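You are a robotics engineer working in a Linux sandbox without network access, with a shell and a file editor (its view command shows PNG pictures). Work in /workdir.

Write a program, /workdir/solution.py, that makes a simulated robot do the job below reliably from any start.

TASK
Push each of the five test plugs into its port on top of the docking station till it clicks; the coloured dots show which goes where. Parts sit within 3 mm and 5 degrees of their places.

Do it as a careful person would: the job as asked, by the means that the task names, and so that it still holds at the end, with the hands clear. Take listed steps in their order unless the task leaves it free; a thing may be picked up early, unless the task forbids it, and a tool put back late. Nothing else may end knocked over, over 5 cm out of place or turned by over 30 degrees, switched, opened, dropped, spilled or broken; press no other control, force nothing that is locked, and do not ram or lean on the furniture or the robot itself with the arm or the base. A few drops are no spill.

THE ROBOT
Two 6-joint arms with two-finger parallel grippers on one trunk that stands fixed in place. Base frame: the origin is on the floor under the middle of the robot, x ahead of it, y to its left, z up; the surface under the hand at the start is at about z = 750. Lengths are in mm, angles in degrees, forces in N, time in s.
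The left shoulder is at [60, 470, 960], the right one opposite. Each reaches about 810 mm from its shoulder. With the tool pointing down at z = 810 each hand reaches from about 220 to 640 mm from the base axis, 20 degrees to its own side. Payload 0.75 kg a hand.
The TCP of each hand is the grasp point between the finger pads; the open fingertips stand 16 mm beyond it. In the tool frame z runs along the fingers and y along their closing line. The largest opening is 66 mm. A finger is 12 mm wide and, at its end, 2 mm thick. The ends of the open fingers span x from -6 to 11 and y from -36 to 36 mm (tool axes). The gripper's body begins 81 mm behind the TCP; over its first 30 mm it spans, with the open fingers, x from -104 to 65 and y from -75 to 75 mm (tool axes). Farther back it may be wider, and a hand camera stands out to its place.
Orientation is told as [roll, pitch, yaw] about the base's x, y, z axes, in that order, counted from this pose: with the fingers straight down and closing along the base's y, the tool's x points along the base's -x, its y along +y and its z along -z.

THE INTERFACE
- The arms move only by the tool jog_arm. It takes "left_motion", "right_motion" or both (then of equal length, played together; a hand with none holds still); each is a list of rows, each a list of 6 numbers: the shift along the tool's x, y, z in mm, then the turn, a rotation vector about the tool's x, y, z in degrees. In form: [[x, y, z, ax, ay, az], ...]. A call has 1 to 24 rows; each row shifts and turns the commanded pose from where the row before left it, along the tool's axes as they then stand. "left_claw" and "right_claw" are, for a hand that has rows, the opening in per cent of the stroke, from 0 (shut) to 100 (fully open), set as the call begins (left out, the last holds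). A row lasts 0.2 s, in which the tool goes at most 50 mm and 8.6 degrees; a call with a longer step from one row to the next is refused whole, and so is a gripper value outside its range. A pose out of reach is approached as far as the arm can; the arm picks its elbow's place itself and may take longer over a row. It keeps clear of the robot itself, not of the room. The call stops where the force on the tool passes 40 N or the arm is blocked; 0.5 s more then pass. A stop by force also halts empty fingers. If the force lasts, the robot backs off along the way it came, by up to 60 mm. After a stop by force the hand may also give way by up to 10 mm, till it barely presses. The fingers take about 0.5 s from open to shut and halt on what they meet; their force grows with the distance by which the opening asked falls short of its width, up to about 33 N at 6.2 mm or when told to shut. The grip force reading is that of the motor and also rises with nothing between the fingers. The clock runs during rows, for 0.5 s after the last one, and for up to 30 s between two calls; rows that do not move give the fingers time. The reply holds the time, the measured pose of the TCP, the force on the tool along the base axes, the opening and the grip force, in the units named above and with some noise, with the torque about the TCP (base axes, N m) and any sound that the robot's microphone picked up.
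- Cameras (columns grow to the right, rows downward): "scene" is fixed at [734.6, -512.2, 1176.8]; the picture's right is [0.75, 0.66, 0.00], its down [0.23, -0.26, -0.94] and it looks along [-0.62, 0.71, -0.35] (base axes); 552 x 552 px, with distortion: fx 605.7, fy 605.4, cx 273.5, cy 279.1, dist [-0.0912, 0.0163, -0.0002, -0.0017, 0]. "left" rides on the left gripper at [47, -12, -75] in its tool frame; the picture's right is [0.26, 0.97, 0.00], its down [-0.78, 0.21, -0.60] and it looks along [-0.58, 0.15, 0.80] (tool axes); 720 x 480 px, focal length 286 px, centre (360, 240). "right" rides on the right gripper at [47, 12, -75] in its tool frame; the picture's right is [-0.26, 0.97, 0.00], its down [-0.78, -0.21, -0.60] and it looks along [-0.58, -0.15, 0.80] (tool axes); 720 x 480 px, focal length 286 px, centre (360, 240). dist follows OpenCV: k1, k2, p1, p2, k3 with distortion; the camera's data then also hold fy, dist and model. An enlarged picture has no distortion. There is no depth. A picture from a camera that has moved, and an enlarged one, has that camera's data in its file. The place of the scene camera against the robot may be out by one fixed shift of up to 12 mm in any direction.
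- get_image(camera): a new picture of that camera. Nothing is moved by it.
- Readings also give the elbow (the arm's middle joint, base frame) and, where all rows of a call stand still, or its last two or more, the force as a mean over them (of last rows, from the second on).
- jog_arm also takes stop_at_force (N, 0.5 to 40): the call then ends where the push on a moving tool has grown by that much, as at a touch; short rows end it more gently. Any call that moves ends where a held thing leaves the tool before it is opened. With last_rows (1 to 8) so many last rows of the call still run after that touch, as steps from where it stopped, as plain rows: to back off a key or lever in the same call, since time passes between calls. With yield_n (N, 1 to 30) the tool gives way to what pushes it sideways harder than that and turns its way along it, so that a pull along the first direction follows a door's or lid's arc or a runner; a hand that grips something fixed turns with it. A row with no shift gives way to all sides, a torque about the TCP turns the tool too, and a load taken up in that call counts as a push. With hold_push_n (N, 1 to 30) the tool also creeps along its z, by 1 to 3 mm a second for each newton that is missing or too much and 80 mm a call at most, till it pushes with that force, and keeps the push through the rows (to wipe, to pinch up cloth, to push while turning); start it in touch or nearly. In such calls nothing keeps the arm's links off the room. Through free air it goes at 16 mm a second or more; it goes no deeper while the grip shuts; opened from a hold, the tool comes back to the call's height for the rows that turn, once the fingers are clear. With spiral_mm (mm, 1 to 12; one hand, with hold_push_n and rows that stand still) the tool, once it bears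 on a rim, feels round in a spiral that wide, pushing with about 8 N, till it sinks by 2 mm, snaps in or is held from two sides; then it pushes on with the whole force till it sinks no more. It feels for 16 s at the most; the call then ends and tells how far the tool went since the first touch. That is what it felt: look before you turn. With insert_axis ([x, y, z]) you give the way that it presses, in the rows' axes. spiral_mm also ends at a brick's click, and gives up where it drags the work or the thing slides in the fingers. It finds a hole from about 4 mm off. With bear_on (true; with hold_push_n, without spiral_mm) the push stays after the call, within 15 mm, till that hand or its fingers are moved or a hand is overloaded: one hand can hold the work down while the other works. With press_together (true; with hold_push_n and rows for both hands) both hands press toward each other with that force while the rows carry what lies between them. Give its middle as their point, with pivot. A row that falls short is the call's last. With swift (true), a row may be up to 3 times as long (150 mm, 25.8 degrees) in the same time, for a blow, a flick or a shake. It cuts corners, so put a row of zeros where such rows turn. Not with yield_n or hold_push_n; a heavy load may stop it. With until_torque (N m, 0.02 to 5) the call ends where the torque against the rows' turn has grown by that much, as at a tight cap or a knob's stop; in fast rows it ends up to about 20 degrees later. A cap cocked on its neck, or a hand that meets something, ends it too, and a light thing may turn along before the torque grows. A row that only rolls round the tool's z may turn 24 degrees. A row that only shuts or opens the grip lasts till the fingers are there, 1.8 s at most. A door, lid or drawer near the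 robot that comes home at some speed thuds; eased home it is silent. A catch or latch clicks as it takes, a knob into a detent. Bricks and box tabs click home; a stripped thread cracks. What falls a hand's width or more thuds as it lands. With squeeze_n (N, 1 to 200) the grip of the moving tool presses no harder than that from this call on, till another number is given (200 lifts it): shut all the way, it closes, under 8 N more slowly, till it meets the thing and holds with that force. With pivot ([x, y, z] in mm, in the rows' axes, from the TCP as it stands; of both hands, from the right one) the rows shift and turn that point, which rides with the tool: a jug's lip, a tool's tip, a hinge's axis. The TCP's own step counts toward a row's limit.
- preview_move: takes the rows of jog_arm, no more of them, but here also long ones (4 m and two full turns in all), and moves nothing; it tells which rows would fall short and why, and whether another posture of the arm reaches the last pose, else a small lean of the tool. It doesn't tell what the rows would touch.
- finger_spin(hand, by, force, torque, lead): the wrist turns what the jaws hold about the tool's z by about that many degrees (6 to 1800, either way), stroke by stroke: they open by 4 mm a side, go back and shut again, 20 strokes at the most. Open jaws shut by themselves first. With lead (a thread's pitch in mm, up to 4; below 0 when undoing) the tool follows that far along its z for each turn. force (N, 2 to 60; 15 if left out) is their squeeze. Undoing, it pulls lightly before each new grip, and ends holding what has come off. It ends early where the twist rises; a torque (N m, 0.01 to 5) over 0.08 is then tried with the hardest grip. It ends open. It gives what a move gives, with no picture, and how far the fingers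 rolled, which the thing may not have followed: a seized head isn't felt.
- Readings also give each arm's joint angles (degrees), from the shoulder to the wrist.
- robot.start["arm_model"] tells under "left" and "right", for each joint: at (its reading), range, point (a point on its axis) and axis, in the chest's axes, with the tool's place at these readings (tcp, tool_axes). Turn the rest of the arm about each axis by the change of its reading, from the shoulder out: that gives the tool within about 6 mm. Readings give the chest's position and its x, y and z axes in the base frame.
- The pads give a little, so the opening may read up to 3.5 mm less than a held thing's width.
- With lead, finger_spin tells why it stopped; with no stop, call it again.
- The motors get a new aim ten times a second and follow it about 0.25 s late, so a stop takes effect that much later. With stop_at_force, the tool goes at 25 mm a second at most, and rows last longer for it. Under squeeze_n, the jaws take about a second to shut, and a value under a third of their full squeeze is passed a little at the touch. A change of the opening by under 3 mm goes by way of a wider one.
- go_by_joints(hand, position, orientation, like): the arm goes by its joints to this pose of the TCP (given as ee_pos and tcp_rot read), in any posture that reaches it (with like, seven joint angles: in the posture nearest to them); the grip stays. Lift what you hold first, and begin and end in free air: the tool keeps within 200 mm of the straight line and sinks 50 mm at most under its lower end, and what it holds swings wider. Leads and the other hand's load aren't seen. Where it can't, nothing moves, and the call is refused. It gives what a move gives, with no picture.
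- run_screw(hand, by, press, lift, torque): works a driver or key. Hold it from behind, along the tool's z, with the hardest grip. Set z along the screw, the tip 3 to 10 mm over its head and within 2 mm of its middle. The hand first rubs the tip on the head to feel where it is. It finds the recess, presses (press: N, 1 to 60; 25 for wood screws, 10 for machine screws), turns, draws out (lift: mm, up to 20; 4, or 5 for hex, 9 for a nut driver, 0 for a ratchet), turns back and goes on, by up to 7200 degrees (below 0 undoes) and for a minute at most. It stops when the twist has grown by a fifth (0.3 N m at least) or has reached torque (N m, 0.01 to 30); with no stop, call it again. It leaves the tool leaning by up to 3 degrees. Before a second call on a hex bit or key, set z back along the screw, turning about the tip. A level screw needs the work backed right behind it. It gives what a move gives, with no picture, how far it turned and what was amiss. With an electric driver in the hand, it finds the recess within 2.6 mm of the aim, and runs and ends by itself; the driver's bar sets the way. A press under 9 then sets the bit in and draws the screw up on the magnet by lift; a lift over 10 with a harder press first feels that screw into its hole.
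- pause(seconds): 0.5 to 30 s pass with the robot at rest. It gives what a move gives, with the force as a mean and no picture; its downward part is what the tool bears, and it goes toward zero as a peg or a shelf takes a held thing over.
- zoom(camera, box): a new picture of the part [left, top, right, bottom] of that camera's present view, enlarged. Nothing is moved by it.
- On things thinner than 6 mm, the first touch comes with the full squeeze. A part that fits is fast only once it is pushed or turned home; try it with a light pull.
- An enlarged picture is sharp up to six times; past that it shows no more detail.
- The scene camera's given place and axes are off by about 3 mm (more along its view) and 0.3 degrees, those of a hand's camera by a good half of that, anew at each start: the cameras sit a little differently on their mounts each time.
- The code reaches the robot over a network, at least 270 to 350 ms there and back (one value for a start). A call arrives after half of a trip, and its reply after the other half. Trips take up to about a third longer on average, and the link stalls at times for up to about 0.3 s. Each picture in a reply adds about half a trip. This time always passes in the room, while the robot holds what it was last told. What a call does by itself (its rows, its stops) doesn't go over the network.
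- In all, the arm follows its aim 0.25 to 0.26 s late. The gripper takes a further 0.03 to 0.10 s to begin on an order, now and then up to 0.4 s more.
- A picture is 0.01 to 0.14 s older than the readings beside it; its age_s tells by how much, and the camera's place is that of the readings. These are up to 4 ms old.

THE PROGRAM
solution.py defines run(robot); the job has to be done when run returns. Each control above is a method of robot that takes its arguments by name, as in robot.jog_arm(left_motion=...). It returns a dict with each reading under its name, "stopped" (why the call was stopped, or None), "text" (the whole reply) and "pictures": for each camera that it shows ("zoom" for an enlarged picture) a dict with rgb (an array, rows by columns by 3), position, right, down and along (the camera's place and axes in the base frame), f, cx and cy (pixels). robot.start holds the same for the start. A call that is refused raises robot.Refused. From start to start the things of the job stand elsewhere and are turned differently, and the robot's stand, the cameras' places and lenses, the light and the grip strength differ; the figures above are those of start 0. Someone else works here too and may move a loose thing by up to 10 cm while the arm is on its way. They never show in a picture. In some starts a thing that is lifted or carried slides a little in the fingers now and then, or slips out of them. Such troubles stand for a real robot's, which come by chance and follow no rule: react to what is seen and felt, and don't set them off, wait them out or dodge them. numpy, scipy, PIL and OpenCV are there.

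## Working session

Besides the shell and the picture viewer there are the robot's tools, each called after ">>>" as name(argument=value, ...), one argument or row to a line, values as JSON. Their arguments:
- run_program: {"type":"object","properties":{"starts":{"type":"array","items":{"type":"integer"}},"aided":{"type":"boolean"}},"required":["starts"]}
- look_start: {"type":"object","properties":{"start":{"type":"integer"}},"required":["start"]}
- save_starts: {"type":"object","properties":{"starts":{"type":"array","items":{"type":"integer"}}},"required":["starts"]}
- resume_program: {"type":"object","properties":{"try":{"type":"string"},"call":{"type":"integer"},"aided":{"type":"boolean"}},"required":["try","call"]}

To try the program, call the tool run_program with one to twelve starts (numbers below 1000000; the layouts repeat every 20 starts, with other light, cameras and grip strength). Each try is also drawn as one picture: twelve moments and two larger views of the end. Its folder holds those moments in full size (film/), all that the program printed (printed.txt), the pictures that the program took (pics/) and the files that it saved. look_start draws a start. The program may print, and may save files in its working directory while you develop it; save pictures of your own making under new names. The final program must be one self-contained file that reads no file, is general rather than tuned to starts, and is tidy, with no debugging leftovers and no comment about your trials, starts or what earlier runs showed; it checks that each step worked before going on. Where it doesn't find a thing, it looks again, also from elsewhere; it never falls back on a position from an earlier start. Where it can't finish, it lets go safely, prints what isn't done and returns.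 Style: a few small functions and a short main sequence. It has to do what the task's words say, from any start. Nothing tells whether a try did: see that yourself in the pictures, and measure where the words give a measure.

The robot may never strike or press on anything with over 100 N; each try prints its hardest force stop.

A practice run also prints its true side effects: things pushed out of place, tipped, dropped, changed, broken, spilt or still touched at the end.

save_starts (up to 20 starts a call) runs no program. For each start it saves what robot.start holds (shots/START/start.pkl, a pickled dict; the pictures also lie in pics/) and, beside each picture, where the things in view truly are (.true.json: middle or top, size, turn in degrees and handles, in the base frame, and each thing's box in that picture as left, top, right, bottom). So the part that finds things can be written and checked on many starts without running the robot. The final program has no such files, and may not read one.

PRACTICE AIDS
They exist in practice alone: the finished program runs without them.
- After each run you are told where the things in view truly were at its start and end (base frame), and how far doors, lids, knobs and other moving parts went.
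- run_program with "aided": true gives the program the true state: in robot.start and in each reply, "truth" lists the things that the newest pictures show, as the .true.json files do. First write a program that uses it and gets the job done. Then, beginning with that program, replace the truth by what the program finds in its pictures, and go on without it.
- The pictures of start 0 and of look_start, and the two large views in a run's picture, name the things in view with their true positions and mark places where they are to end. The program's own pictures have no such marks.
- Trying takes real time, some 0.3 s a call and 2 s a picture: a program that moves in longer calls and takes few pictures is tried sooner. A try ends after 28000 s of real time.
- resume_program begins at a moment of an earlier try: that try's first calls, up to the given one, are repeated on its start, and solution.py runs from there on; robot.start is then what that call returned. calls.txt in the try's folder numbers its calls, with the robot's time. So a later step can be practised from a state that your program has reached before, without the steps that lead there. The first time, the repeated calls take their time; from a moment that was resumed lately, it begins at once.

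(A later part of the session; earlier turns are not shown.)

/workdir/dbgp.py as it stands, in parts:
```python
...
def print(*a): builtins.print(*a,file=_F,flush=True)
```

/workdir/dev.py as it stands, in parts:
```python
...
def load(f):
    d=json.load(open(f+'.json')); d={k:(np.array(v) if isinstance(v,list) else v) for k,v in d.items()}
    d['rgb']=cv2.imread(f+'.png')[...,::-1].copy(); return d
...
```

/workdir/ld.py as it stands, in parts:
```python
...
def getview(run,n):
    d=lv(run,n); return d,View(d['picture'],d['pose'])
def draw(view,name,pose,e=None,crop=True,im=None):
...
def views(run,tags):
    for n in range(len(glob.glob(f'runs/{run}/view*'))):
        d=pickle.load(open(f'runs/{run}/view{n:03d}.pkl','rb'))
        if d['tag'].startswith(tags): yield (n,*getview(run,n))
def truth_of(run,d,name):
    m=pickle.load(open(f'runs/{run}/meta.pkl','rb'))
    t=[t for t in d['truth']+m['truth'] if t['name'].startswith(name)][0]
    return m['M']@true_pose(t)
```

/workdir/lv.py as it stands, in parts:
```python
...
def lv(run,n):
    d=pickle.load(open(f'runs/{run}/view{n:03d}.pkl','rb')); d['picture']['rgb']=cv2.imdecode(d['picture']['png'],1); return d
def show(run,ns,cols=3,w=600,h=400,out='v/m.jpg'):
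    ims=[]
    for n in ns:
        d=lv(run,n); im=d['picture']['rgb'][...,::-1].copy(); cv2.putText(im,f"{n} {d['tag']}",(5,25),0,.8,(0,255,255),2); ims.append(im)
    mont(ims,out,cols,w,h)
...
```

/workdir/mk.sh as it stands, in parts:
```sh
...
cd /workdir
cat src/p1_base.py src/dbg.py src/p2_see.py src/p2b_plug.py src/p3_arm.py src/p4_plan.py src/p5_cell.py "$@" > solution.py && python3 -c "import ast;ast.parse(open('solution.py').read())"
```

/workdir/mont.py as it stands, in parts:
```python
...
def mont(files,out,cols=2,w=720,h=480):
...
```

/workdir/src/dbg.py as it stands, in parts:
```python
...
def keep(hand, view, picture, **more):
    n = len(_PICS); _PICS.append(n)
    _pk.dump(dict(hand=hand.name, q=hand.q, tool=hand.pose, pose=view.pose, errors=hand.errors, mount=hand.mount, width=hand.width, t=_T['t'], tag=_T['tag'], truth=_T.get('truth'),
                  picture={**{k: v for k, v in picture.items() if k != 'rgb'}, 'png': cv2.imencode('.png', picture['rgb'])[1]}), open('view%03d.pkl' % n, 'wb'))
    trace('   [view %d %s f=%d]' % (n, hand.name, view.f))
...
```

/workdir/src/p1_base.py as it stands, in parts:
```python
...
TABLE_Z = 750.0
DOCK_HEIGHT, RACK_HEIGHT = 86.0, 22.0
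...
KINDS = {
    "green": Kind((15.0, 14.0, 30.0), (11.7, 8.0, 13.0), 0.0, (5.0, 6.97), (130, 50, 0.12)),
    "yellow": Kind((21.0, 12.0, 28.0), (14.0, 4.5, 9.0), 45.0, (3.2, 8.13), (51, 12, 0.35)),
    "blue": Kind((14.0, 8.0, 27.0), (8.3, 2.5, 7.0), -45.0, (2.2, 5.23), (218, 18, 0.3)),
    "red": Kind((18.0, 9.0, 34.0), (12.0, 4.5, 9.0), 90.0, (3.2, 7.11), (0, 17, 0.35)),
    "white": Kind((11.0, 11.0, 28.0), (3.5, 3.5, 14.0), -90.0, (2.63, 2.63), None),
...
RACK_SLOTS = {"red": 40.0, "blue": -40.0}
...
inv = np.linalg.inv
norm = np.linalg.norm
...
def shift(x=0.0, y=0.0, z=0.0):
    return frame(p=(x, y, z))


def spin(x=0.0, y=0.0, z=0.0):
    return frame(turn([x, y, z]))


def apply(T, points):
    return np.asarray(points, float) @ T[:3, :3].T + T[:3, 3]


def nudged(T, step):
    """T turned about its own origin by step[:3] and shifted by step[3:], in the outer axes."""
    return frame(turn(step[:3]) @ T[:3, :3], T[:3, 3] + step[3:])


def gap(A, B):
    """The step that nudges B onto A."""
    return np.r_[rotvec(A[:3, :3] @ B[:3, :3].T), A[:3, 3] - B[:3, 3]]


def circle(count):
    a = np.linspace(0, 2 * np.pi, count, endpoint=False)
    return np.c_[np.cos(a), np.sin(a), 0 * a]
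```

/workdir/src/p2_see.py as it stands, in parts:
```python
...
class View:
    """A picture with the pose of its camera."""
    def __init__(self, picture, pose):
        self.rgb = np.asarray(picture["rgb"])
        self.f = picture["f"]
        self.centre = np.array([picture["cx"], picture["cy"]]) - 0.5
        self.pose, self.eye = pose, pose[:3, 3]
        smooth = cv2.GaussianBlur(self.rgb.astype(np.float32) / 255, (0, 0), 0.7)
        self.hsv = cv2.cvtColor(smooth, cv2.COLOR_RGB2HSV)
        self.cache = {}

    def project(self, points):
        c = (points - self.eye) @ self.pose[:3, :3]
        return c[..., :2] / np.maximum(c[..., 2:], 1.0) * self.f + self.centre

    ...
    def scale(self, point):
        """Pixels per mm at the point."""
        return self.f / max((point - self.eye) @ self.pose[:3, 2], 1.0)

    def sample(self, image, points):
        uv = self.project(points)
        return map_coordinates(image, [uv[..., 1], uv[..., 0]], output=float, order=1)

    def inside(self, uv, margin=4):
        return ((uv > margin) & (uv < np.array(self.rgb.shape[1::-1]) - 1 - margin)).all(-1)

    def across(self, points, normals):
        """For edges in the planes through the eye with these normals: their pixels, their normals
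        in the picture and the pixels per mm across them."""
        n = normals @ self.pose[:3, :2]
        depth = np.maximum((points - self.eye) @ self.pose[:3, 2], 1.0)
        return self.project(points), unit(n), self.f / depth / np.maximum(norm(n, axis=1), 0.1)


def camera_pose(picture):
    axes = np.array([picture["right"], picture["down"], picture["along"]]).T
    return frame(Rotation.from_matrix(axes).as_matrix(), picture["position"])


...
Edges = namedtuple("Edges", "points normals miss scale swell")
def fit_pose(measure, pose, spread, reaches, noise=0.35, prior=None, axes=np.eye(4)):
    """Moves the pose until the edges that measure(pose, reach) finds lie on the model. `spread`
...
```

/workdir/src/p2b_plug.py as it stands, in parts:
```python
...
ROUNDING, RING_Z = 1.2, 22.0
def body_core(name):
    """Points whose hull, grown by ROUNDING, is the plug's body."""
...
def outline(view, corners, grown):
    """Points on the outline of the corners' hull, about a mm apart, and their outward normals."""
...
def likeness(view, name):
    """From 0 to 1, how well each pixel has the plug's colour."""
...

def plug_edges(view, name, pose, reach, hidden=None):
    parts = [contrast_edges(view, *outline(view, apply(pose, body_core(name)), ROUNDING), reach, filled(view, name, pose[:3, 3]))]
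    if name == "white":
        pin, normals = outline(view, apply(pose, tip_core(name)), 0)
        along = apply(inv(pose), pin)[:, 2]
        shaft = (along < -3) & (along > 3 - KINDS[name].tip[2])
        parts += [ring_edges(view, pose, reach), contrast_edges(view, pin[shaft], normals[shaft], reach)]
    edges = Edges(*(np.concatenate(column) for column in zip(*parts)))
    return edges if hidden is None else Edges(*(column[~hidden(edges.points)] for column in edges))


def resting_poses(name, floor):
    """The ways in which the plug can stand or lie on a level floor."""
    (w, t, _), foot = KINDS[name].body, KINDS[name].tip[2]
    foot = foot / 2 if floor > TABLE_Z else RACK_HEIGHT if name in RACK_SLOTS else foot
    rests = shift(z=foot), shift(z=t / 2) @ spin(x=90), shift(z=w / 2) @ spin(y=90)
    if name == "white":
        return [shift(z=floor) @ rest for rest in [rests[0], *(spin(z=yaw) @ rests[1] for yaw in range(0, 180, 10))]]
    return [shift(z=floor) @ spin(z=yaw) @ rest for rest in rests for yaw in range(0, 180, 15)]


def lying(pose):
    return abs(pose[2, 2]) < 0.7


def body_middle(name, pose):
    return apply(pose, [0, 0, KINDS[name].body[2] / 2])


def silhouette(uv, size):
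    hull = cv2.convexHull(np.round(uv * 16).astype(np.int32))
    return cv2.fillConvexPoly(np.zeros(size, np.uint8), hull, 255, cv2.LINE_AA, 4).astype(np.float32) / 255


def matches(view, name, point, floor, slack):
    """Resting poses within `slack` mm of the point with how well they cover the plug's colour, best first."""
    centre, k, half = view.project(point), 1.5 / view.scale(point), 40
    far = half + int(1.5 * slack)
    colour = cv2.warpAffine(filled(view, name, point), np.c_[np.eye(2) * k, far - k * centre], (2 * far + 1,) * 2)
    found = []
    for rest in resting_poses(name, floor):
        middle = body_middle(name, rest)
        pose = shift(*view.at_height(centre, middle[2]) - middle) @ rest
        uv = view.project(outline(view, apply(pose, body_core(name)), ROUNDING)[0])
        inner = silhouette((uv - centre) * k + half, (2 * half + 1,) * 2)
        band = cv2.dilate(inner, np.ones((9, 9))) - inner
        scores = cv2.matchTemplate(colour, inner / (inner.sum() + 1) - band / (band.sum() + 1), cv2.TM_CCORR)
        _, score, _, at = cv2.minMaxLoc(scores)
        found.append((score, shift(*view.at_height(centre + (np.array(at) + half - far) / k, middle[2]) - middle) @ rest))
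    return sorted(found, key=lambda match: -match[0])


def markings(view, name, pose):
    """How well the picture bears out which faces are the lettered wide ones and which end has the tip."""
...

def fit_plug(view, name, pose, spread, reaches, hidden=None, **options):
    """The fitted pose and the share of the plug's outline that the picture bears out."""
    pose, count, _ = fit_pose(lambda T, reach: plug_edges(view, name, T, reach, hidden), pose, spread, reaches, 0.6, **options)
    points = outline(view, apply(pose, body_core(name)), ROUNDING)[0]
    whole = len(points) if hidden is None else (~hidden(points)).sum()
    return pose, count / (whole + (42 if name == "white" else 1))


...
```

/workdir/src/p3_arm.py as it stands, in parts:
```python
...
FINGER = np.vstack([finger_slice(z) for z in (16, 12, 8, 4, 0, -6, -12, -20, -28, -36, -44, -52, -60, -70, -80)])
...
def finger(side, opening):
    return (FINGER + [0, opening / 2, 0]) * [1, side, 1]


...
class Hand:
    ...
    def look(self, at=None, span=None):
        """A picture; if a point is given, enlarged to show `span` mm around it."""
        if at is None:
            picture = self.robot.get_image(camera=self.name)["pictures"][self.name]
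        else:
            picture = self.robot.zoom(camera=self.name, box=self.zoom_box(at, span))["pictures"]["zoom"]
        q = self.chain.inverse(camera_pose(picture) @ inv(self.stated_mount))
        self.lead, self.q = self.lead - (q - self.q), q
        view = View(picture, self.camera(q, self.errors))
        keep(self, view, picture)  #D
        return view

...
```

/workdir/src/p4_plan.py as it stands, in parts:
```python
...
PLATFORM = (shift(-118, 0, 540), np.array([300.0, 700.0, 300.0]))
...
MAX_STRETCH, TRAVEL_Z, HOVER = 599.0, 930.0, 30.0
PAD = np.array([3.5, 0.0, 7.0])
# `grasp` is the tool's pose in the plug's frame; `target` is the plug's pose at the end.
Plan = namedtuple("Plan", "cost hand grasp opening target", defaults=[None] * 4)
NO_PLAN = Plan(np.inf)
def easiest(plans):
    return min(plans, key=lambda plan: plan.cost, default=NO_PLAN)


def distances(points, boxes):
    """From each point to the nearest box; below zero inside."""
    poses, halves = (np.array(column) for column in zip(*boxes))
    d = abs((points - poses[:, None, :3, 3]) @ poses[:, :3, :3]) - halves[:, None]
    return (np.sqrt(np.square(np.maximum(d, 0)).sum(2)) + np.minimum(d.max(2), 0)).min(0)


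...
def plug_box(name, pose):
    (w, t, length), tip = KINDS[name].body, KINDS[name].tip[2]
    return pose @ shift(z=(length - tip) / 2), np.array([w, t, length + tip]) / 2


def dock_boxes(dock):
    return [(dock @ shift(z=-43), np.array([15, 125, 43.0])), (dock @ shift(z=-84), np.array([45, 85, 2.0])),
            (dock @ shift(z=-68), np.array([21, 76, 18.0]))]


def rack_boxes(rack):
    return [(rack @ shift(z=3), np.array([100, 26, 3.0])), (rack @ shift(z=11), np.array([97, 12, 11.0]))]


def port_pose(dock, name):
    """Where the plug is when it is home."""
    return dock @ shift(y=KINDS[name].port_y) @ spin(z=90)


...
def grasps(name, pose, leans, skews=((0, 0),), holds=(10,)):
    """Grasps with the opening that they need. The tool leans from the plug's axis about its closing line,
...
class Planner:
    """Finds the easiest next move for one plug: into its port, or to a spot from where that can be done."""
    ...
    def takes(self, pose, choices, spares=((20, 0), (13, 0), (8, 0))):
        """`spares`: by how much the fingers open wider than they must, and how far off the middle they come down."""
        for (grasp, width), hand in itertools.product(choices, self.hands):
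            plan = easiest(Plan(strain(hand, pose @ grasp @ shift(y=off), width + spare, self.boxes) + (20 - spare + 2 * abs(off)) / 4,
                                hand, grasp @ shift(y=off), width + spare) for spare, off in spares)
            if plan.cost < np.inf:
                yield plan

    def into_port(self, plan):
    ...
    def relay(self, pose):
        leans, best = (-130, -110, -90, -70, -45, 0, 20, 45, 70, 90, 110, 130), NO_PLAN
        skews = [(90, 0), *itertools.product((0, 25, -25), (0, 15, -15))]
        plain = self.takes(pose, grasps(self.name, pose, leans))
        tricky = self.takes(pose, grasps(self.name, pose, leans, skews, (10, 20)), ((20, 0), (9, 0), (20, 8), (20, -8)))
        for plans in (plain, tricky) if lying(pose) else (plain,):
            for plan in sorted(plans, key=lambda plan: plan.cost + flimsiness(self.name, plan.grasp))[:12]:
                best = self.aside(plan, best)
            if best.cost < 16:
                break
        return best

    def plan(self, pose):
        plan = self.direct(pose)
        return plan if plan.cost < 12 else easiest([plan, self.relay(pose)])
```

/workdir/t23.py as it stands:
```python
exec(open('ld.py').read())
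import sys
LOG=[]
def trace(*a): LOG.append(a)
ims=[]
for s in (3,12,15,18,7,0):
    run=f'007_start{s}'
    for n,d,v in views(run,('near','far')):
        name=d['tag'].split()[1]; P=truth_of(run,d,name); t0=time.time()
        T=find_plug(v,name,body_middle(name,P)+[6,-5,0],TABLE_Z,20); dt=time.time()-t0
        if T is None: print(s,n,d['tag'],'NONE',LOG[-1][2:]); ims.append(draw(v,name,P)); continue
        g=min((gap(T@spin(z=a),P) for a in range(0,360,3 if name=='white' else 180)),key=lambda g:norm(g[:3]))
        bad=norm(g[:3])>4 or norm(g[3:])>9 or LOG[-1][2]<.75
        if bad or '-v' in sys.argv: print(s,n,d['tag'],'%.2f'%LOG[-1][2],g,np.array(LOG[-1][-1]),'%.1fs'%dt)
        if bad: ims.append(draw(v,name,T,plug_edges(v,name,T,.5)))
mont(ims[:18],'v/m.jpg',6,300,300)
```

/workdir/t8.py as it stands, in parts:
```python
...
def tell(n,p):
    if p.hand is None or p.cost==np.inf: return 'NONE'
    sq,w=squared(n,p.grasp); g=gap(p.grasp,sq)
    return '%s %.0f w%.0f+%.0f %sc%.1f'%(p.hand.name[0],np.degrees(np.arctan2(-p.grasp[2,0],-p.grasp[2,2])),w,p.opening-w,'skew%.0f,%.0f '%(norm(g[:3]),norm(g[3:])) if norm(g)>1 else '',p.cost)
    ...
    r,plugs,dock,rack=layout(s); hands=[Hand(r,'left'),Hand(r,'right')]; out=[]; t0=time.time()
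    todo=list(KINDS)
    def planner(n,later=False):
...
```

```bash
cd /workdir; python3 - <<'E'
p='src/p4_plan.py'; s=open(p).read()
s=s.replace('''        leans, best = (-130, -110, -90, -70, -45, 0, 20, 45, 70, 90, 110, 130), NO_PLAN
        skews = [(90, 0), *itertools.product((0, 25, -25), (0, 15, -15))]
        plain = self.takes(pose, grasps(self.name, pose, leans))
        tricky = self.takes(pose, grasps(self.name, pose, leans, skews, (10, 20)), ((20, 0), (9, 0), (20, 8), (20, -8)))
''','''        best, skews = NO_PLAN, [(90, 0), *itertools.product((0, 25, -25), (0, 15, -15))]
        plain = self.takes(pose, grasps(self.name, pose, ALL_LEANS))
        tricky = self.takes(pose, grasps(self.name, pose, ALL_LEANS, skews, (10, 20)), ((20, 0), (9, 0), (20, 8), (20, -8)))
''')
s=s.replace('''PAD = np.array([3.5, 0.0, 7.0])
''','''PAD = np.array([3.5, 0.0, 7.0])
ALL_LEANS = -130, -110, -90, -70, -45, 0, 20, 45, 70, 90, 110, 130
''')
s+='''
    def difficulty(self, pose):
        """A quick estimate of what it costs to get the plug home."""
        direct = self.direct(pose, (-10, 10, 30, 45, 55), spares=((20, 0), (11, 0))).cost
        if direct < 12:
            return direct
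        take = easiest(self.takes(pose, grasps(self.name, pose, ALL_LEANS, holds=(10, 20)), ((14, 0),))).cost
        slanted = itertools.product(self.hands, grasps(self.name, np.eye(4) @ shift(z=TRAVEL_Z), (50,)))
        port = easiest(self.into_port(Plan(0, hand, grasp)) for hand, (grasp, _) in slanted).cost
        return min(direct, 8 + min(take, 20) + min(port, 20))
'''
s=s.replace("np.eye(4) @ shift(z=TRAVEL_Z)","shift(z=TRAVEL_Z)")
open(p,'w').write(s)
s=open('t8.py').read()
i=s.index('    todo=list(KINDS)')
s=s[:i]+'''    import functools
    def planner(n,done=()):
        boxes=[PLATFORM]+dock_boxes(dock)+rack_boxes(rack)+[plug_box(m,port_pose(dock,m) if m in done else p) for m,p in plugs.items() if m!=n]
        sp=apply(dock,[[x,y,-86] for x in range(-100,111,30) for y in range(-70,400,35)]); sp=sp[distances(sp,boxes)>42][:,:2]
        return Planner(hands,n,dock,boxes,sp)
    diff=functools.cache(lambda n,done: planner(n,done).difficulty(plugs[n]))
    order=min(itertools.permutations(KINDS),key=lambda o:sum(diff(n,frozenset(o[:i])) for i,n in enumerate(o))); out.append('%.0fs'%(time.time()-t0))
    for n in order:
        P=planner(n); p=P.plan(plugs[n])
        t=n[0].upper()+': '+tell(n,p)
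        if p.cost<np.inf and p.target[2,3]<800: t+=' %s -> '%p.target[:3,3]+tell(n,P.direct(p.target))
        out.append(t)
        plugs[n]=port_pose(dock,n)
    print(s,*out,'%.0fs'%(time.time()-t0),sep=' | ',flush=True)
'''
open('t8.py','w').write(s)
E
(python3 t8.py 0 1 2 3 4 5 6 7 8 9 > o1.txt &  python3 t8.py 10 11 12 13 14 15 16 17 18 19 > o2.txt; wait); cat o1.txt o2.txt
```

```text
0 | 14s | G: l 45 w14+20 c2.3 | Y: r 10 w12+20 c0.5 | B: r 20 w8+20 c0.3 | R: l 20 w9+20 c0.0 | W: l -90 w11+20 c10.1 [290. 135. 756.] -> r 55 w11+20 c5.3 | 20s
1 | 13s | G: r 30 w14+20 c0.7 | Y: r 20 w12+20 c0.8 | B: r 20 w8+20 c1.5 | R: l 20 w9+20 c0.0 | W: r -90 w11+20 c11.4 [ 470. -215.  756.] -> r 50 w11+20 c4.3 | 16s
2 | 10s | G: r 38 w14+20 c2.6 | W: l -110 w11+20 c12.1 [390. 135. 756.] -> r 50 w11+20 c6.5 | Y: l 50 w12+20 c6.7 | B: r 30 w8+20 c2.2 | R: l 38 w9+20 c2.4 | 14s
3 | 11s | G: l 45 w14+20 c2.3 | W: r 90 w11+20 c12.3 [ 470. -215.  756.] -> r 50 w11+20 c4.3 | Y: l 90 w21+20 c9.8 [290. 170. 756.] -> r 50 w21+20 c5.9 | B: r 20 w8+20 c1.7 | R: l 20 w9+20 c0.0 | 27s
4 | 10s | R: l 20 w9+20 c0.0 | G: l 20 w14+20 c0.0 | W: l 50 w11+20 c5.1 | B: l 30 w8+20 c0.6 | Y: l -0 w12+20 c0.7 | 12s
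5 | 12s | G: l 30 w15+20 c0.3 | R: l 20 w9+20 c0.0 | W: l 50 w11+20 c5.1 | B: l 30 w8+20 c0.6 | Y: l 20 w12+20 c0.0 | 14s
6 | 12s | Y: r -10 w12+20 c4.8 | B: r 20 w14+20 c0.2 | G: r 20 w14+20 c1.8 | R: l 45 w9+20 c2.0 | W: r 110 w11+20 c14.0 [ 520. -265.  756.] -> r 50 w11+20 c4.3 | 15s
7 | 14s | B: l 50 w8+20 c6.0 | W: r 90 w11+20 c9.6 [ 520. -165.  756.] -> r 50 w11+20 c4.3 | G: l 45 w14+13 c4.4 | Y: l 30 w12+20 c0.3 | R: l 20 w9+20 c0.0 | 21s
8 | 12s | B: l 50 w8+20 c6.0 | G: r 45 w15+20 c4.5 | W: r -90 w11+20 c13.8 [ 520. -165.  756.] -> r 50 w11+20 c4.3 | Y: l 20 w12+20 c2.1 | R: l 20 w9+20 c0.0 | 20s
9 | 17s | G: r 10 w14+20 c0.2 | Y: l 30 w12+20 c0.4 | W: l -90 w11+20 c12.0 [290. 170. 756.] -> r 55 w11+20 c6.9 | B: r 30 w8+20 c2.8 | R: l 20 w9+20 c0.0 | 24s
10 | 11s | G: r 20 w14+20 c0.0 | B: r 20 w8+20 c1.3 | Y: l 30 w12+20 c0.4 | R: l 20 w9+20 c0.0 | W: l -110 w11+20 c11.5 [320. 170. 756.] -> r 50 w11+20 c6.4 | 21s
11 | 10s | Y: l 45 w12+20 c2.5 | G: l 45 w14+20 c5.4 | B: l -45 w8+20 c12.3 [ 360. -165.  757.] -> r 50 w8+20 c3.7 | R: l 30 w9+20 c0.9 | W: l 90 w11+20 c10.9 [360. 150. 756.] -> r 50 w11+20 c6.2 | 20s
12 | 12s | G: l 20 w14+20 c3.0 [310. -55. 763.] -> r 20 w15+20 c0.0 | B: r 30 w8+20 c0.9 | R: r 30 w9+20 c4.4 | Y: l 90 w12+20 c9.5 [310. 120. 760.] -> l 55 w12+20 c5.6 | W: r -90 w11+20 c9.0 [ 520. -265.  756.] -> r 50 w11+20 c4.3 | 19s
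13 | 12s | G: r 20 w14+20 c0.0 | B: r -10 w14+20 c5.7 | Y: l 38 w12+20 c1.9 | R: l 30 w9+20 c0.3 | W: l -90 w11+20 c11.1 [340. 170. 756.] -> r 50 w11+20 c6.6 | 18s
14 | 15s | G: l 45 w14+20 c3.2 | B: r 10 w14+20 c0.2 | Y: l 30 w12+20 c0.4 | R: l 20 w9+20 c0.0 | W: l 70 w11+20 c10.8 [290. 135. 756.] -> r 55 w11+20 c5.3 | 21s
15 | 15s | G: r 10 w14+20 c0.1 | Y: r 20 w21+13 c3.6 | B: r 10 w8+20 c0.1 | R: r 20 w9+20 c0.6 | W: l 110 w42+20 c19.8 [290. 120. 756.] -> r 55 w11+20 c5.2 | 24s
16 | 12s | B: l -45 w8+20 c12.2 [ 360. -165.  757.] -> r 50 w8+20 c3.7 | W: r 110 w11+31 skew25,3 c29.8 [ 360. -165.  756.] -> r 50 w11+20 c7.5 | G: l 20 w14+20 c3.0 [360. -25. 763.] -> r 20 w15+20 c0.0 | R: l 30 w9+20 c0.3 | Y: l 38 w12+20 c3.6 | 21s
17 | 14s | Y: r 10 w12+20 c0.1 | B: r 20 w8+20 c1.5 | G: r 20 w15+20 c3.2 | R: l 20 w9+20 c0.0 | W: r -90 w11+20 c10.3 [ 470. -215.  756.] -> r 50 w11+20 c4.3 | 17s
18 | 15s | B: l 45 w8+20 c2.4 | G: r 30 w15+20 c4.3 | Y: l 20 w12+20 c0.0 | W: l -90 w11+22 skew0,2 c17.4 [290. 185. 756.] -> r 55 w11+20 c7.9 | R: l 20 w18+20 c0.0 | 27s
19 | 10s | W: l 50 w11+20 c7.0 | B: l 45 w8+20 c2.4 | G: l 30 w14+20 c5.7 | R: l 20 w9+20 c0.0 | Y: l 30 w21+20 c2.8 | 11s
```

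```bash
cd /workdir; python3 - <<'E'
p='src/p2b_plug.py'; s=open(p).read()
i=s.index('def resting_poses'); j=s.index('def lying')
s=s[:i]+'''def resting_poses(name, floor):
    """The ways in which the plug can stand or lie on the table, in the rack or on top of the dock."""
    (w, t, _), tip = KINDS[name].body, KINDS[name].tip[2]
    heights = [tip / 2] if floor > TABLE_Z else [tip] + [RACK_HEIGHT] * (name in RACK_SLOTS)
    standing, flat = [shift(z=z) for z in heights], [shift(z=t / 2) @ spin(x=90), shift(z=w / 2) @ spin(y=90)]
    if name == "white":
        return [shift(z=floor) @ rest for rest in standing + [spin(z=yaw) @ flat[0] for yaw in range(0, 180, 10)]]
    return [shift(z=floor) @ spin(z=yaw) @ rest for rest in standing + flat for yaw in range(0, 180, 15)]


'''+s[j:]
i=s.index('def fit_plug')
s=s[:i]+'''def fit_plug(view, name, pose, spread, reaches, **options):
    """The fitted pose and the share of the plug's outline that the picture bears out."""
    pose, count, _ = fit_pose(lambda T, reach: plug_edges(view, name, T, reach), pose, spread, reaches, 0.6, **options)
    shown = ~view.hidden(outline(view, apply(pose, body_core(name)), ROUNDING)[0])
    return pose, count / (max(shown.sum(), 0.55 * len(shown)) + (42 if name == "white" else 0))


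def find_plug(view, name, point, floor, slack):
    """The pose of the plug that rests near the point, or None."""
    guesses, fits = [], []
    for score, pose in matches(view, name, point, floor, slack)[:16]:
        if score > 0.3 and len(guesses) < 4 and all(norm(gap(pose, other) * [1, 1, 1, 0, 0, 2]) > 20 for other in guesses):
            guesses.append(pose)
    guesses += [pose @ spin(z=90) for pose in guesses if name == "green"]
    guesses += [pose @ shift(z=KINDS[name].body[2]) @ spin(x=180) for pose in guesses if lying(pose)]
    for guess in guesses:
        for tilt in (0.8, 10) if lying(guess) else (1.0,):
            spread = tilt, tilt, 10, 6, 6, 2.5 + tilt / 3 + 2 * (floor > TABLE_Z)
            pose, share = fit_plug(view, name, guess, spread, (2, 1.5, 1, 0.6, 0.5))
            fits.append((share + markings(view, name, pose) - 0.012 * tilt, pose))
    score, pose = max(fits, key=lambda fit: fit[0], default=(0, None))
    trace('   find', name, score, pose is not None and pose[:3, 3], pose is not None and pose[:3, 2], np.array(sorted(f[0] for f in fits)[::-1][:5]))  #D
    return pose if score > 0.62 else None


def refit_plug(view, name, pose, spread, axes):
    """The pose of a plug that is within about `spread` of the given one, about and along the axes; or None."""
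    starts = [np.zeros(6)] + [sign * step for step in np.diag(spread) if step.max() > 3 for sign in (1, -1)]
    fits = []
    for step in starts:
        guess = nudged(pose, np.kron(np.eye(2), axes[:3, :3]) @ step)
        fits.append(fit_plug(view, name, guess, spread, (3, 2, 1.5, 1, 0.6, 0.5), prior=pose, axes=axes))
        if fits[-1][1] > 0.9:
            break
    found, share = max(fits, key=lambda fit: fit[1] - 0.01 * norm(gap(fit[0], pose)[3:]))
    trace('   refit', name, share, len(fits), np.kron(np.eye(2), axes[:3, :3].T) @ gap(found, pose))  #D
    return found if share > 0.5 else None


def nearest_twin(name, pose, other):
    """Of the poses in which the plug looks the same, the one nearest to the other."""
    twins = [pose @ spin(z=a) for a in range(0, 360, 2 if name == "white" else 180)]
    return max(twins, key=lambda twin: twin[:3, 0] @ other[:3, 0])


def likely_places(view, name, grid, floor):
    """The points of a level grid, 2 mm apart, where something with the plug's colour and size shows; likeliest first."""
    colour = view.sample(likeness(view, name), grid).astype(np.float32)
    spot = cv2.GaussianBlur(colour, (0, 0), 2.5) - cv2.GaussianBlur(colour, (0, 0), 8)
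    peak = (spot == cv2.dilate(spot, np.ones((11, 11)))) & (spot > 0.17) & view.inside(view.project(grid), 8)
    fits = [matches(view, name, point, floor, 10)[0] for point in grid[peak][np.argsort(-spot[peak])][:8]]
    trace('   places', name, [(round(s, 2), body_middle(name, p).round()) for s, p in fits])  #D
    return [body_middle(name, pose) for score, pose in sorted(fits, key=lambda fit: -fit[0])[:3] if score > 0.4]


def bare(view, spot):
    """Whether the picture shows nothing but the wooden table top around the spot."""
    h, s, v = view.hsv.transpose(2, 0, 1)
    if "wood" not in view.cache:
        view.cache["wood"] = ((h > 5) & (h < 60) & (s > 0.12) & (v > 0.1)).astype(np.float32)
    points = np.vstack([circle(24) * r + [*spot, TABLE_Z] for r in (10, 25, 40, 55)])
    return view.sample(view.cache["wood"], points).mean() > 0.96
'''
s=s.replace('''def plug_edges(view, name, pose, reach, hidden=None):''','''def plug_edges(view, name, pose, reach):''')
s=s.replace('''    return edges if hidden is None else Edges(*(column[~hidden(edges.points)] for column in edges))''','''    shown = ~view.hidden(edges.points)
    return Edges(*(column[shown] for column in edges))''')
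open(p,'w').write(s)
p='src/p2_see.py'; s=open(p).read()
s=s.replace('''        self.cache = {}
''','''        self.cache, self.screens = {}, []
''')
s=s.replace('''    def across(self''','''    def screen(self, points, face):
        """Notes a thing in the way: the hull of the points, which lies beyond the plane z = 0 of `face`."""
        self.screens.append((silhouette(self.project(points), self.rgb.shape[:2]), inv(face)))

    def hidden(self, points):
        hidden = ~self.inside(self.project(points))
        for mask, to_face in self.screens:
            beyond = (apply(to_face, points)[:, 2] > 2) | (apply(to_face, self.eye)[2] > 0)
            hidden |= beyond & (self.sample(mask, points) > 0.5)
        return hidden

    def across(self''')
s=s.replace('''def camera_pose(''','''def silhouette(uv, size):
    hull = cv2.convexHull(np.round(uv * 16).astype(np.int32))
    return cv2.fillConvexPoly(np.zeros(size, np.uint8), hull, 255, cv2.LINE_AA, 4).astype(np.float32) / 255


def camera_pose(''')
open(p,'w').write(s)
p='src/p2b_plug.py'; s=open(p).read()
i=s.index('def silhouette'); j=s.index('def matches'); s=s[:i]+s[j:]
open(p,'w').write(s)
p='src/p3_arm.py'; s=open(p).read()
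s=s.replace('''        keep(self, view, picture)  #D
''','''        for side in 1, -1:
            face = self.pose @ spin(x=-90 * side) @ shift(z=self.width / 2)
            view.screen(apply(self.pose, finger(side, self.width)[FINGER[:, 2] > -40]), face)
        keep(self, view, picture)  #D
''')
open(p,'w').write(s)
s=open('ld.py').read()
s=s.replace("    d=lv(run,n); return d,View(d['picture'],d['pose'])","""    d=lv(run,n); v=View(d['picture'],d['pose'])
    for side in 1,-1: v.screen(apply(d['tool'],finger(side,d['width'])[FINGER[:,2]>-40]),d['tool']@spin(x=-90*side)@shift(z=d['width']/2))
    return d,v""")
open('ld.py','w').write(s)
E
cat > t27.py <<'E'
exec(open('ld.py').read())
LOG=[]
def trace(*a): LOG.append(a)
ims=[]
for s in (3,12,15,18,7,0):
    run=f'007_start{s}'; m=pickle.load(open(f'runs/{run}/meta.pkl','rb')); dock=m['dock']
    xs,ys=np.meshgrid(np.arange(-170,210,2.),np.arange(-170,480,2.)); grid=apply(dock,np.stack([xs,ys,0*xs+15-86],-1))
    for k,(n,d,v) in enumerate(views(run,('survey',))):
        out=[]; t0=time.time(); im=v.rgb[...,::-1].copy()
        for name in KINDS:
            P=truth_of(run,d,name); c=body_middle(name,P); vis=not v.hidden(c[None])[0]
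            pl=likely_places(v,name,grid,TABLE_Z)
            hit=[i for i,p in enumerate(pl) if norm((v.project(p)-v.project(c)))/v.scale(c)<14]
            out.append(f"{name[0]}:{'V' if vis else '-'}{hit[0] if hit else '-'}/{len(pl)}")
            for p in pl: cv2.circle(im,tuple(v.project(p).astype(int)),12,(255,0,255),1); cv2.putText(im,name[0],tuple(v.project(p).astype(int)+12),0,.5,(255,0,255))
        for x in range(-100,151,30):
            for y in range(-70,400,35):
                sp=apply(dock,[x,y,-86])
                if bare(v,sp[:2]): cv2.circle(im,tuple(v.project(sp).astype(int)),3,(0,255,0),-1)
        print(s,n,*out,'%.1f'%(time.time()-t0))
        if k in (0,4): ims.append(im)
mont(ims,'v/m.jpg',3,600,400)
E
python3 t27.py; python3 t23.py
```

```text
3 9 g:V0/1 y:V0/1 b:V0/2 r:--/0 w:--/3 3.9
3 13 g:--/0 y:--/0 b:--/2 r:--/0 w:--/0 2.9
3 14 g:V0/1 y:--/0 b:--/3 r:V0/1 w:--/2 3.7
3 17 g:--/0 y:--/0 b:--/2 r:--/0 w:--/3 2.2
3 18 g:V0/2 y:V0/1 b:V0/3 r:--/0 w:--/3 3.7
12 9 g:V0/1 y:V-/0 b:V0/2 r:V0/1 w:--/3 3.5
12 13 g:V0/1 y:--/0 b:--/2 r:--/0 w:--/1 2.2
12 15 g:V0/1 y:--/0 b:--/3 r:V0/1 w:--/3 2.9
12 18 g:--/0 y:--/0 b:--/0 r:--/0 w:--/2 2.9
12 19 g:V0/3 y:--/0 b:V0/1 r:-0/2 w:--/3 5.0
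15 9 g:--/0 y:V0/1 b:V0/2 r:V0/1 w:V0/3 4.9
15 13 g:--/0 y:--/0 b:--/2 r:--/0 w:V0/1 2.3
15 15 g:--/0 y:--/0 b:--/3 r:V0/1 w:V0/2 3.1
15 17 g:--/0 y:--/0 b:--/2 r:--/0 w:V0/3 2.4
15 19 g:--/1 y:V0/1 b:V0/3 r:-0/1 w:--/3 3.9
18 9 g:-0/2 y:V0/1 b:V0/3 r:V0/1 w:V1/3 3.7
18 15 g:--/0 y:V-/0 b:--/2 r:--/0 w:--/1 2.4
18 17 g:V0/1 y:V0/1 b:--/3 r:V0/1 w:-0/3 3.0
18 20 g:-0/1 y:--/0 b:--/2 r:--/0 w:--/3 2.3
18 21 g:V0/2 y:--/0 b:V0/3 r:-0/1 w:--/3 4.1
7 9 g:V0/1 y:V0/1 b:V0/2 r:V0/1 w:--/3 4.5
7 14 g:--/0 y:--/0 b:--/2 r:--/0 w:--/0 2.6
7 15 g:--/0 y:--/0 b:--/3 r:V0/1 w:--/3 3.1
7 17 g:--/0 y:--/0 b:--/2 r:--/0 w:--/3 1.9
7 18 g:V0/2 y:V0/1 b:V0/3 r:V0/2 w:--/3 3.4
0 9 g:V0/1 y:--/0 b:V0/2 r:--/0 w:V0/3 3.3
0 13 g:V0/1 y:--/0 b:--/2 r:--/0 w:--/0 1.7
0 15 g:V0/1 y:--/0 b:--/3 r:V0/1 w:--/2 2.8
0 17 g:V0/1 y:--/0 b:--/2 r:--/0 w:--/3 2.7
0 18 g:--/1 y:--/0 b:V0/3 r:--/0 w:--/3 3.3
3 10 far yellow 1.10 [145.5  -19.57  78.98  -0.04  21.38   5.84] [1.1  1.1  1.09 0.95 0.93] 1.0s
3 19 far yellow 0.63 [164.09 -11.06  -0.15   1.03  19.1    3.99] [0.63 0.56 0.49 0.49 0.47] 0.6s
3 22 near yellow 1.11 [150.05 -15.38   0.16  -0.09  19.38   2.62] [1.11 1.11 1.06 1.06 0.71] 0.8s
12 22 near yellow 1.42 [-65.17 -73.26 -67.89   5.68  -6.33   2.19] [1.42 1.31 1.02 0.91 0.84] 0.8s
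12 23 near white NONE (0, False, False, array([], dtype=float64))
15 16 far white 0.92 [11.96 -0.99  4.49 -1.68  1.94  1.93] [0.92 0.9  0.44 0.44 0.32] 0.8s
15 20 far red 0.96 [ 0.1  -0.07 -1.47  5.55  8.23 -9.75] [0.96 0.59 0.58 0.55 0.53] 0.6s
18 22 far red NONE (np.float64(0.3709544408945496), array([433.58, 157.65, 754.41]), array([-0.56, -0.83, -0.  ]), array([0.37, 0.34, 0.26, 0.22, 0.2 ]))
0 22 near white 1.01 [ 5.59 -0.62 -0.64  0.18 -0.15  4.98] [1.01 0.99 0.99 0.46 0.46] 0.7s
```

View /workdir/v/m.jpg

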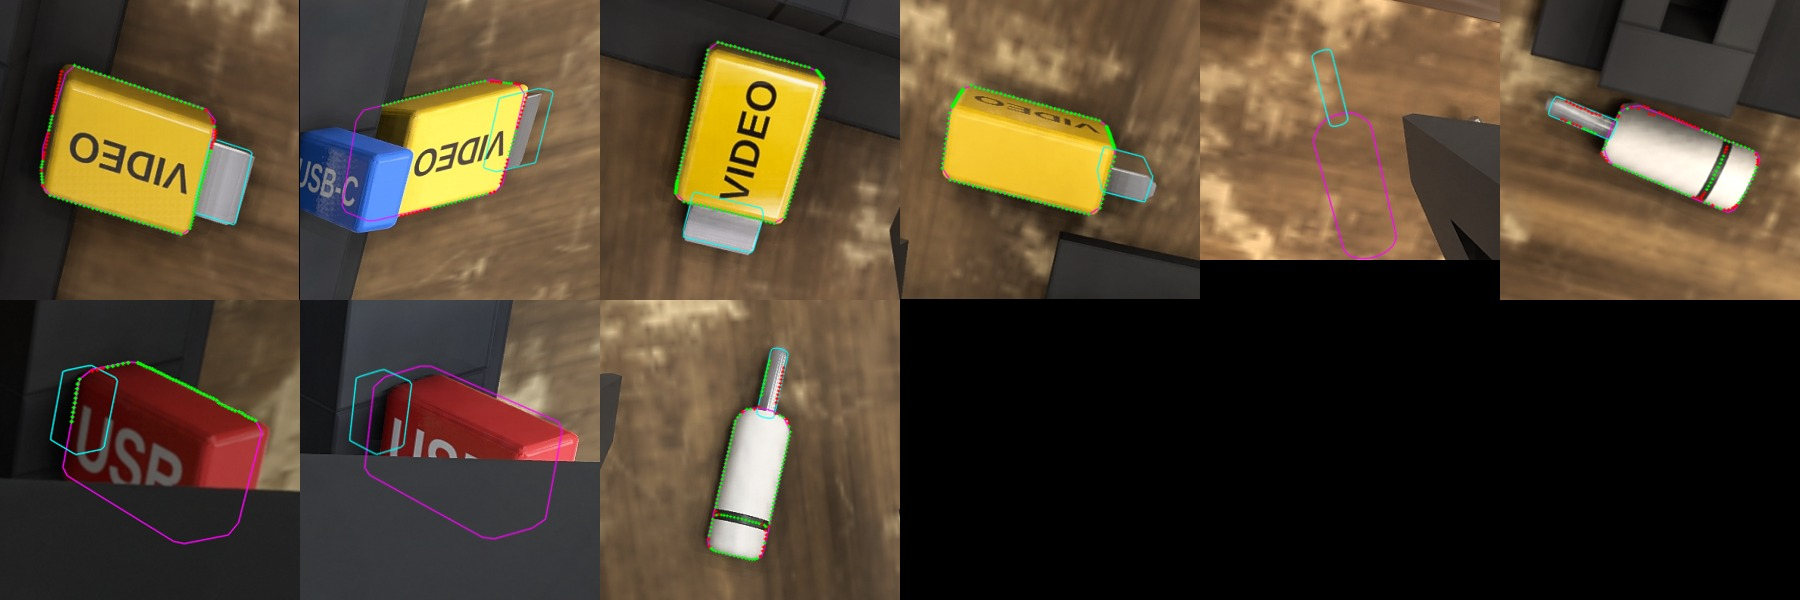

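```bash
cd /workdir; python3 - <<'E'
p='src/p2b_plug.py'; s=open(p).read()
s=s.replace('''def fit_plug(view, name, pose, spread, reaches, **options):
    """The fitted pose and the share of the plug's outline that the picture bears out."""''','''def fit_plug(view, name, pose, spread, reaches, visible, **options):
    """The fitted pose, and the share of the plug's outline that the picture bears out; at least the
    share `visible` of it is expected to show."""''')
s=s.replace("0.55 * len(shown)","visible * len(shown)").replace("(2, 1.5, 1, 0.6, 0.5))\n            fits","(2, 1.5, 1, 0.6, 0.5), 0.9)\n            fits").replace("(3, 2, 1.5, 1, 0.6, 0.5), prior","(3, 2, 1.5, 1, 0.6, 0.5), 0.55, prior")
s=s.replace("0.012 * tilt","0.02 * (tilt - 1)")
s=s.replace('''    fits = [matches(view, name, point, floor, 10)[0] for point in grid[peak][np.argsort(-spot[peak])][:8]]
''','''    points = [point for point in grid[peak][np.argsort(-spot[peak])] if not view.hidden(point + 14 * circle(8)).any()]
    fits = [matches(view, name, point, floor, 10)[0] for point in points[:8]]
''').replace(" & (spot > 0.17) & view.inside(view.project(grid), 8)"," & (spot > 0.17)")
open(p,'w').write(s)
E
python3 t27.py | head -12
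```

```text
3 9 g:V0/1 y:V0/1 b:V0/2 r:--/0 w:--/3 2.8
3 13 g:--/0 y:--/0 b:--/2 r:--/0 w:--/0 2.3
3 14 g:V0/1 y:--/0 b:--/2 r:V0/1 w:--/1 3.0
3 17 g:--/0 y:--/0 b:--/1 r:--/0 w:--/1 0.9
3 18 g:V0/2 y:V0/1 b:V0/2 r:--/0 w:--/3 3.4
12 9 g:V0/1 y:V-/0 b:V0/2 r:V0/1 w:--/3 3.4
12 13 g:V-/0 y:--/0 b:--/2 r:--/0 w:--/1 1.8
12 15 g:V0/1 y:--/0 b:--/2 r:V0/1 w:--/1 1.7
12 18 g:--/0 y:--/0 b:--/0 r:--/0 w:--/0 1.6
12 19 g:V0/3 y:--/0 b:V0/1 r:--/0 w:--/3 3.1
15 9 g:--/0 y:V0/1 b:V0/2 r:V-/0 w:V0/3 2.9
15 13 g:--/0 y:--/0 b:--/2 r:--/0 w:V0/1 2.0
```

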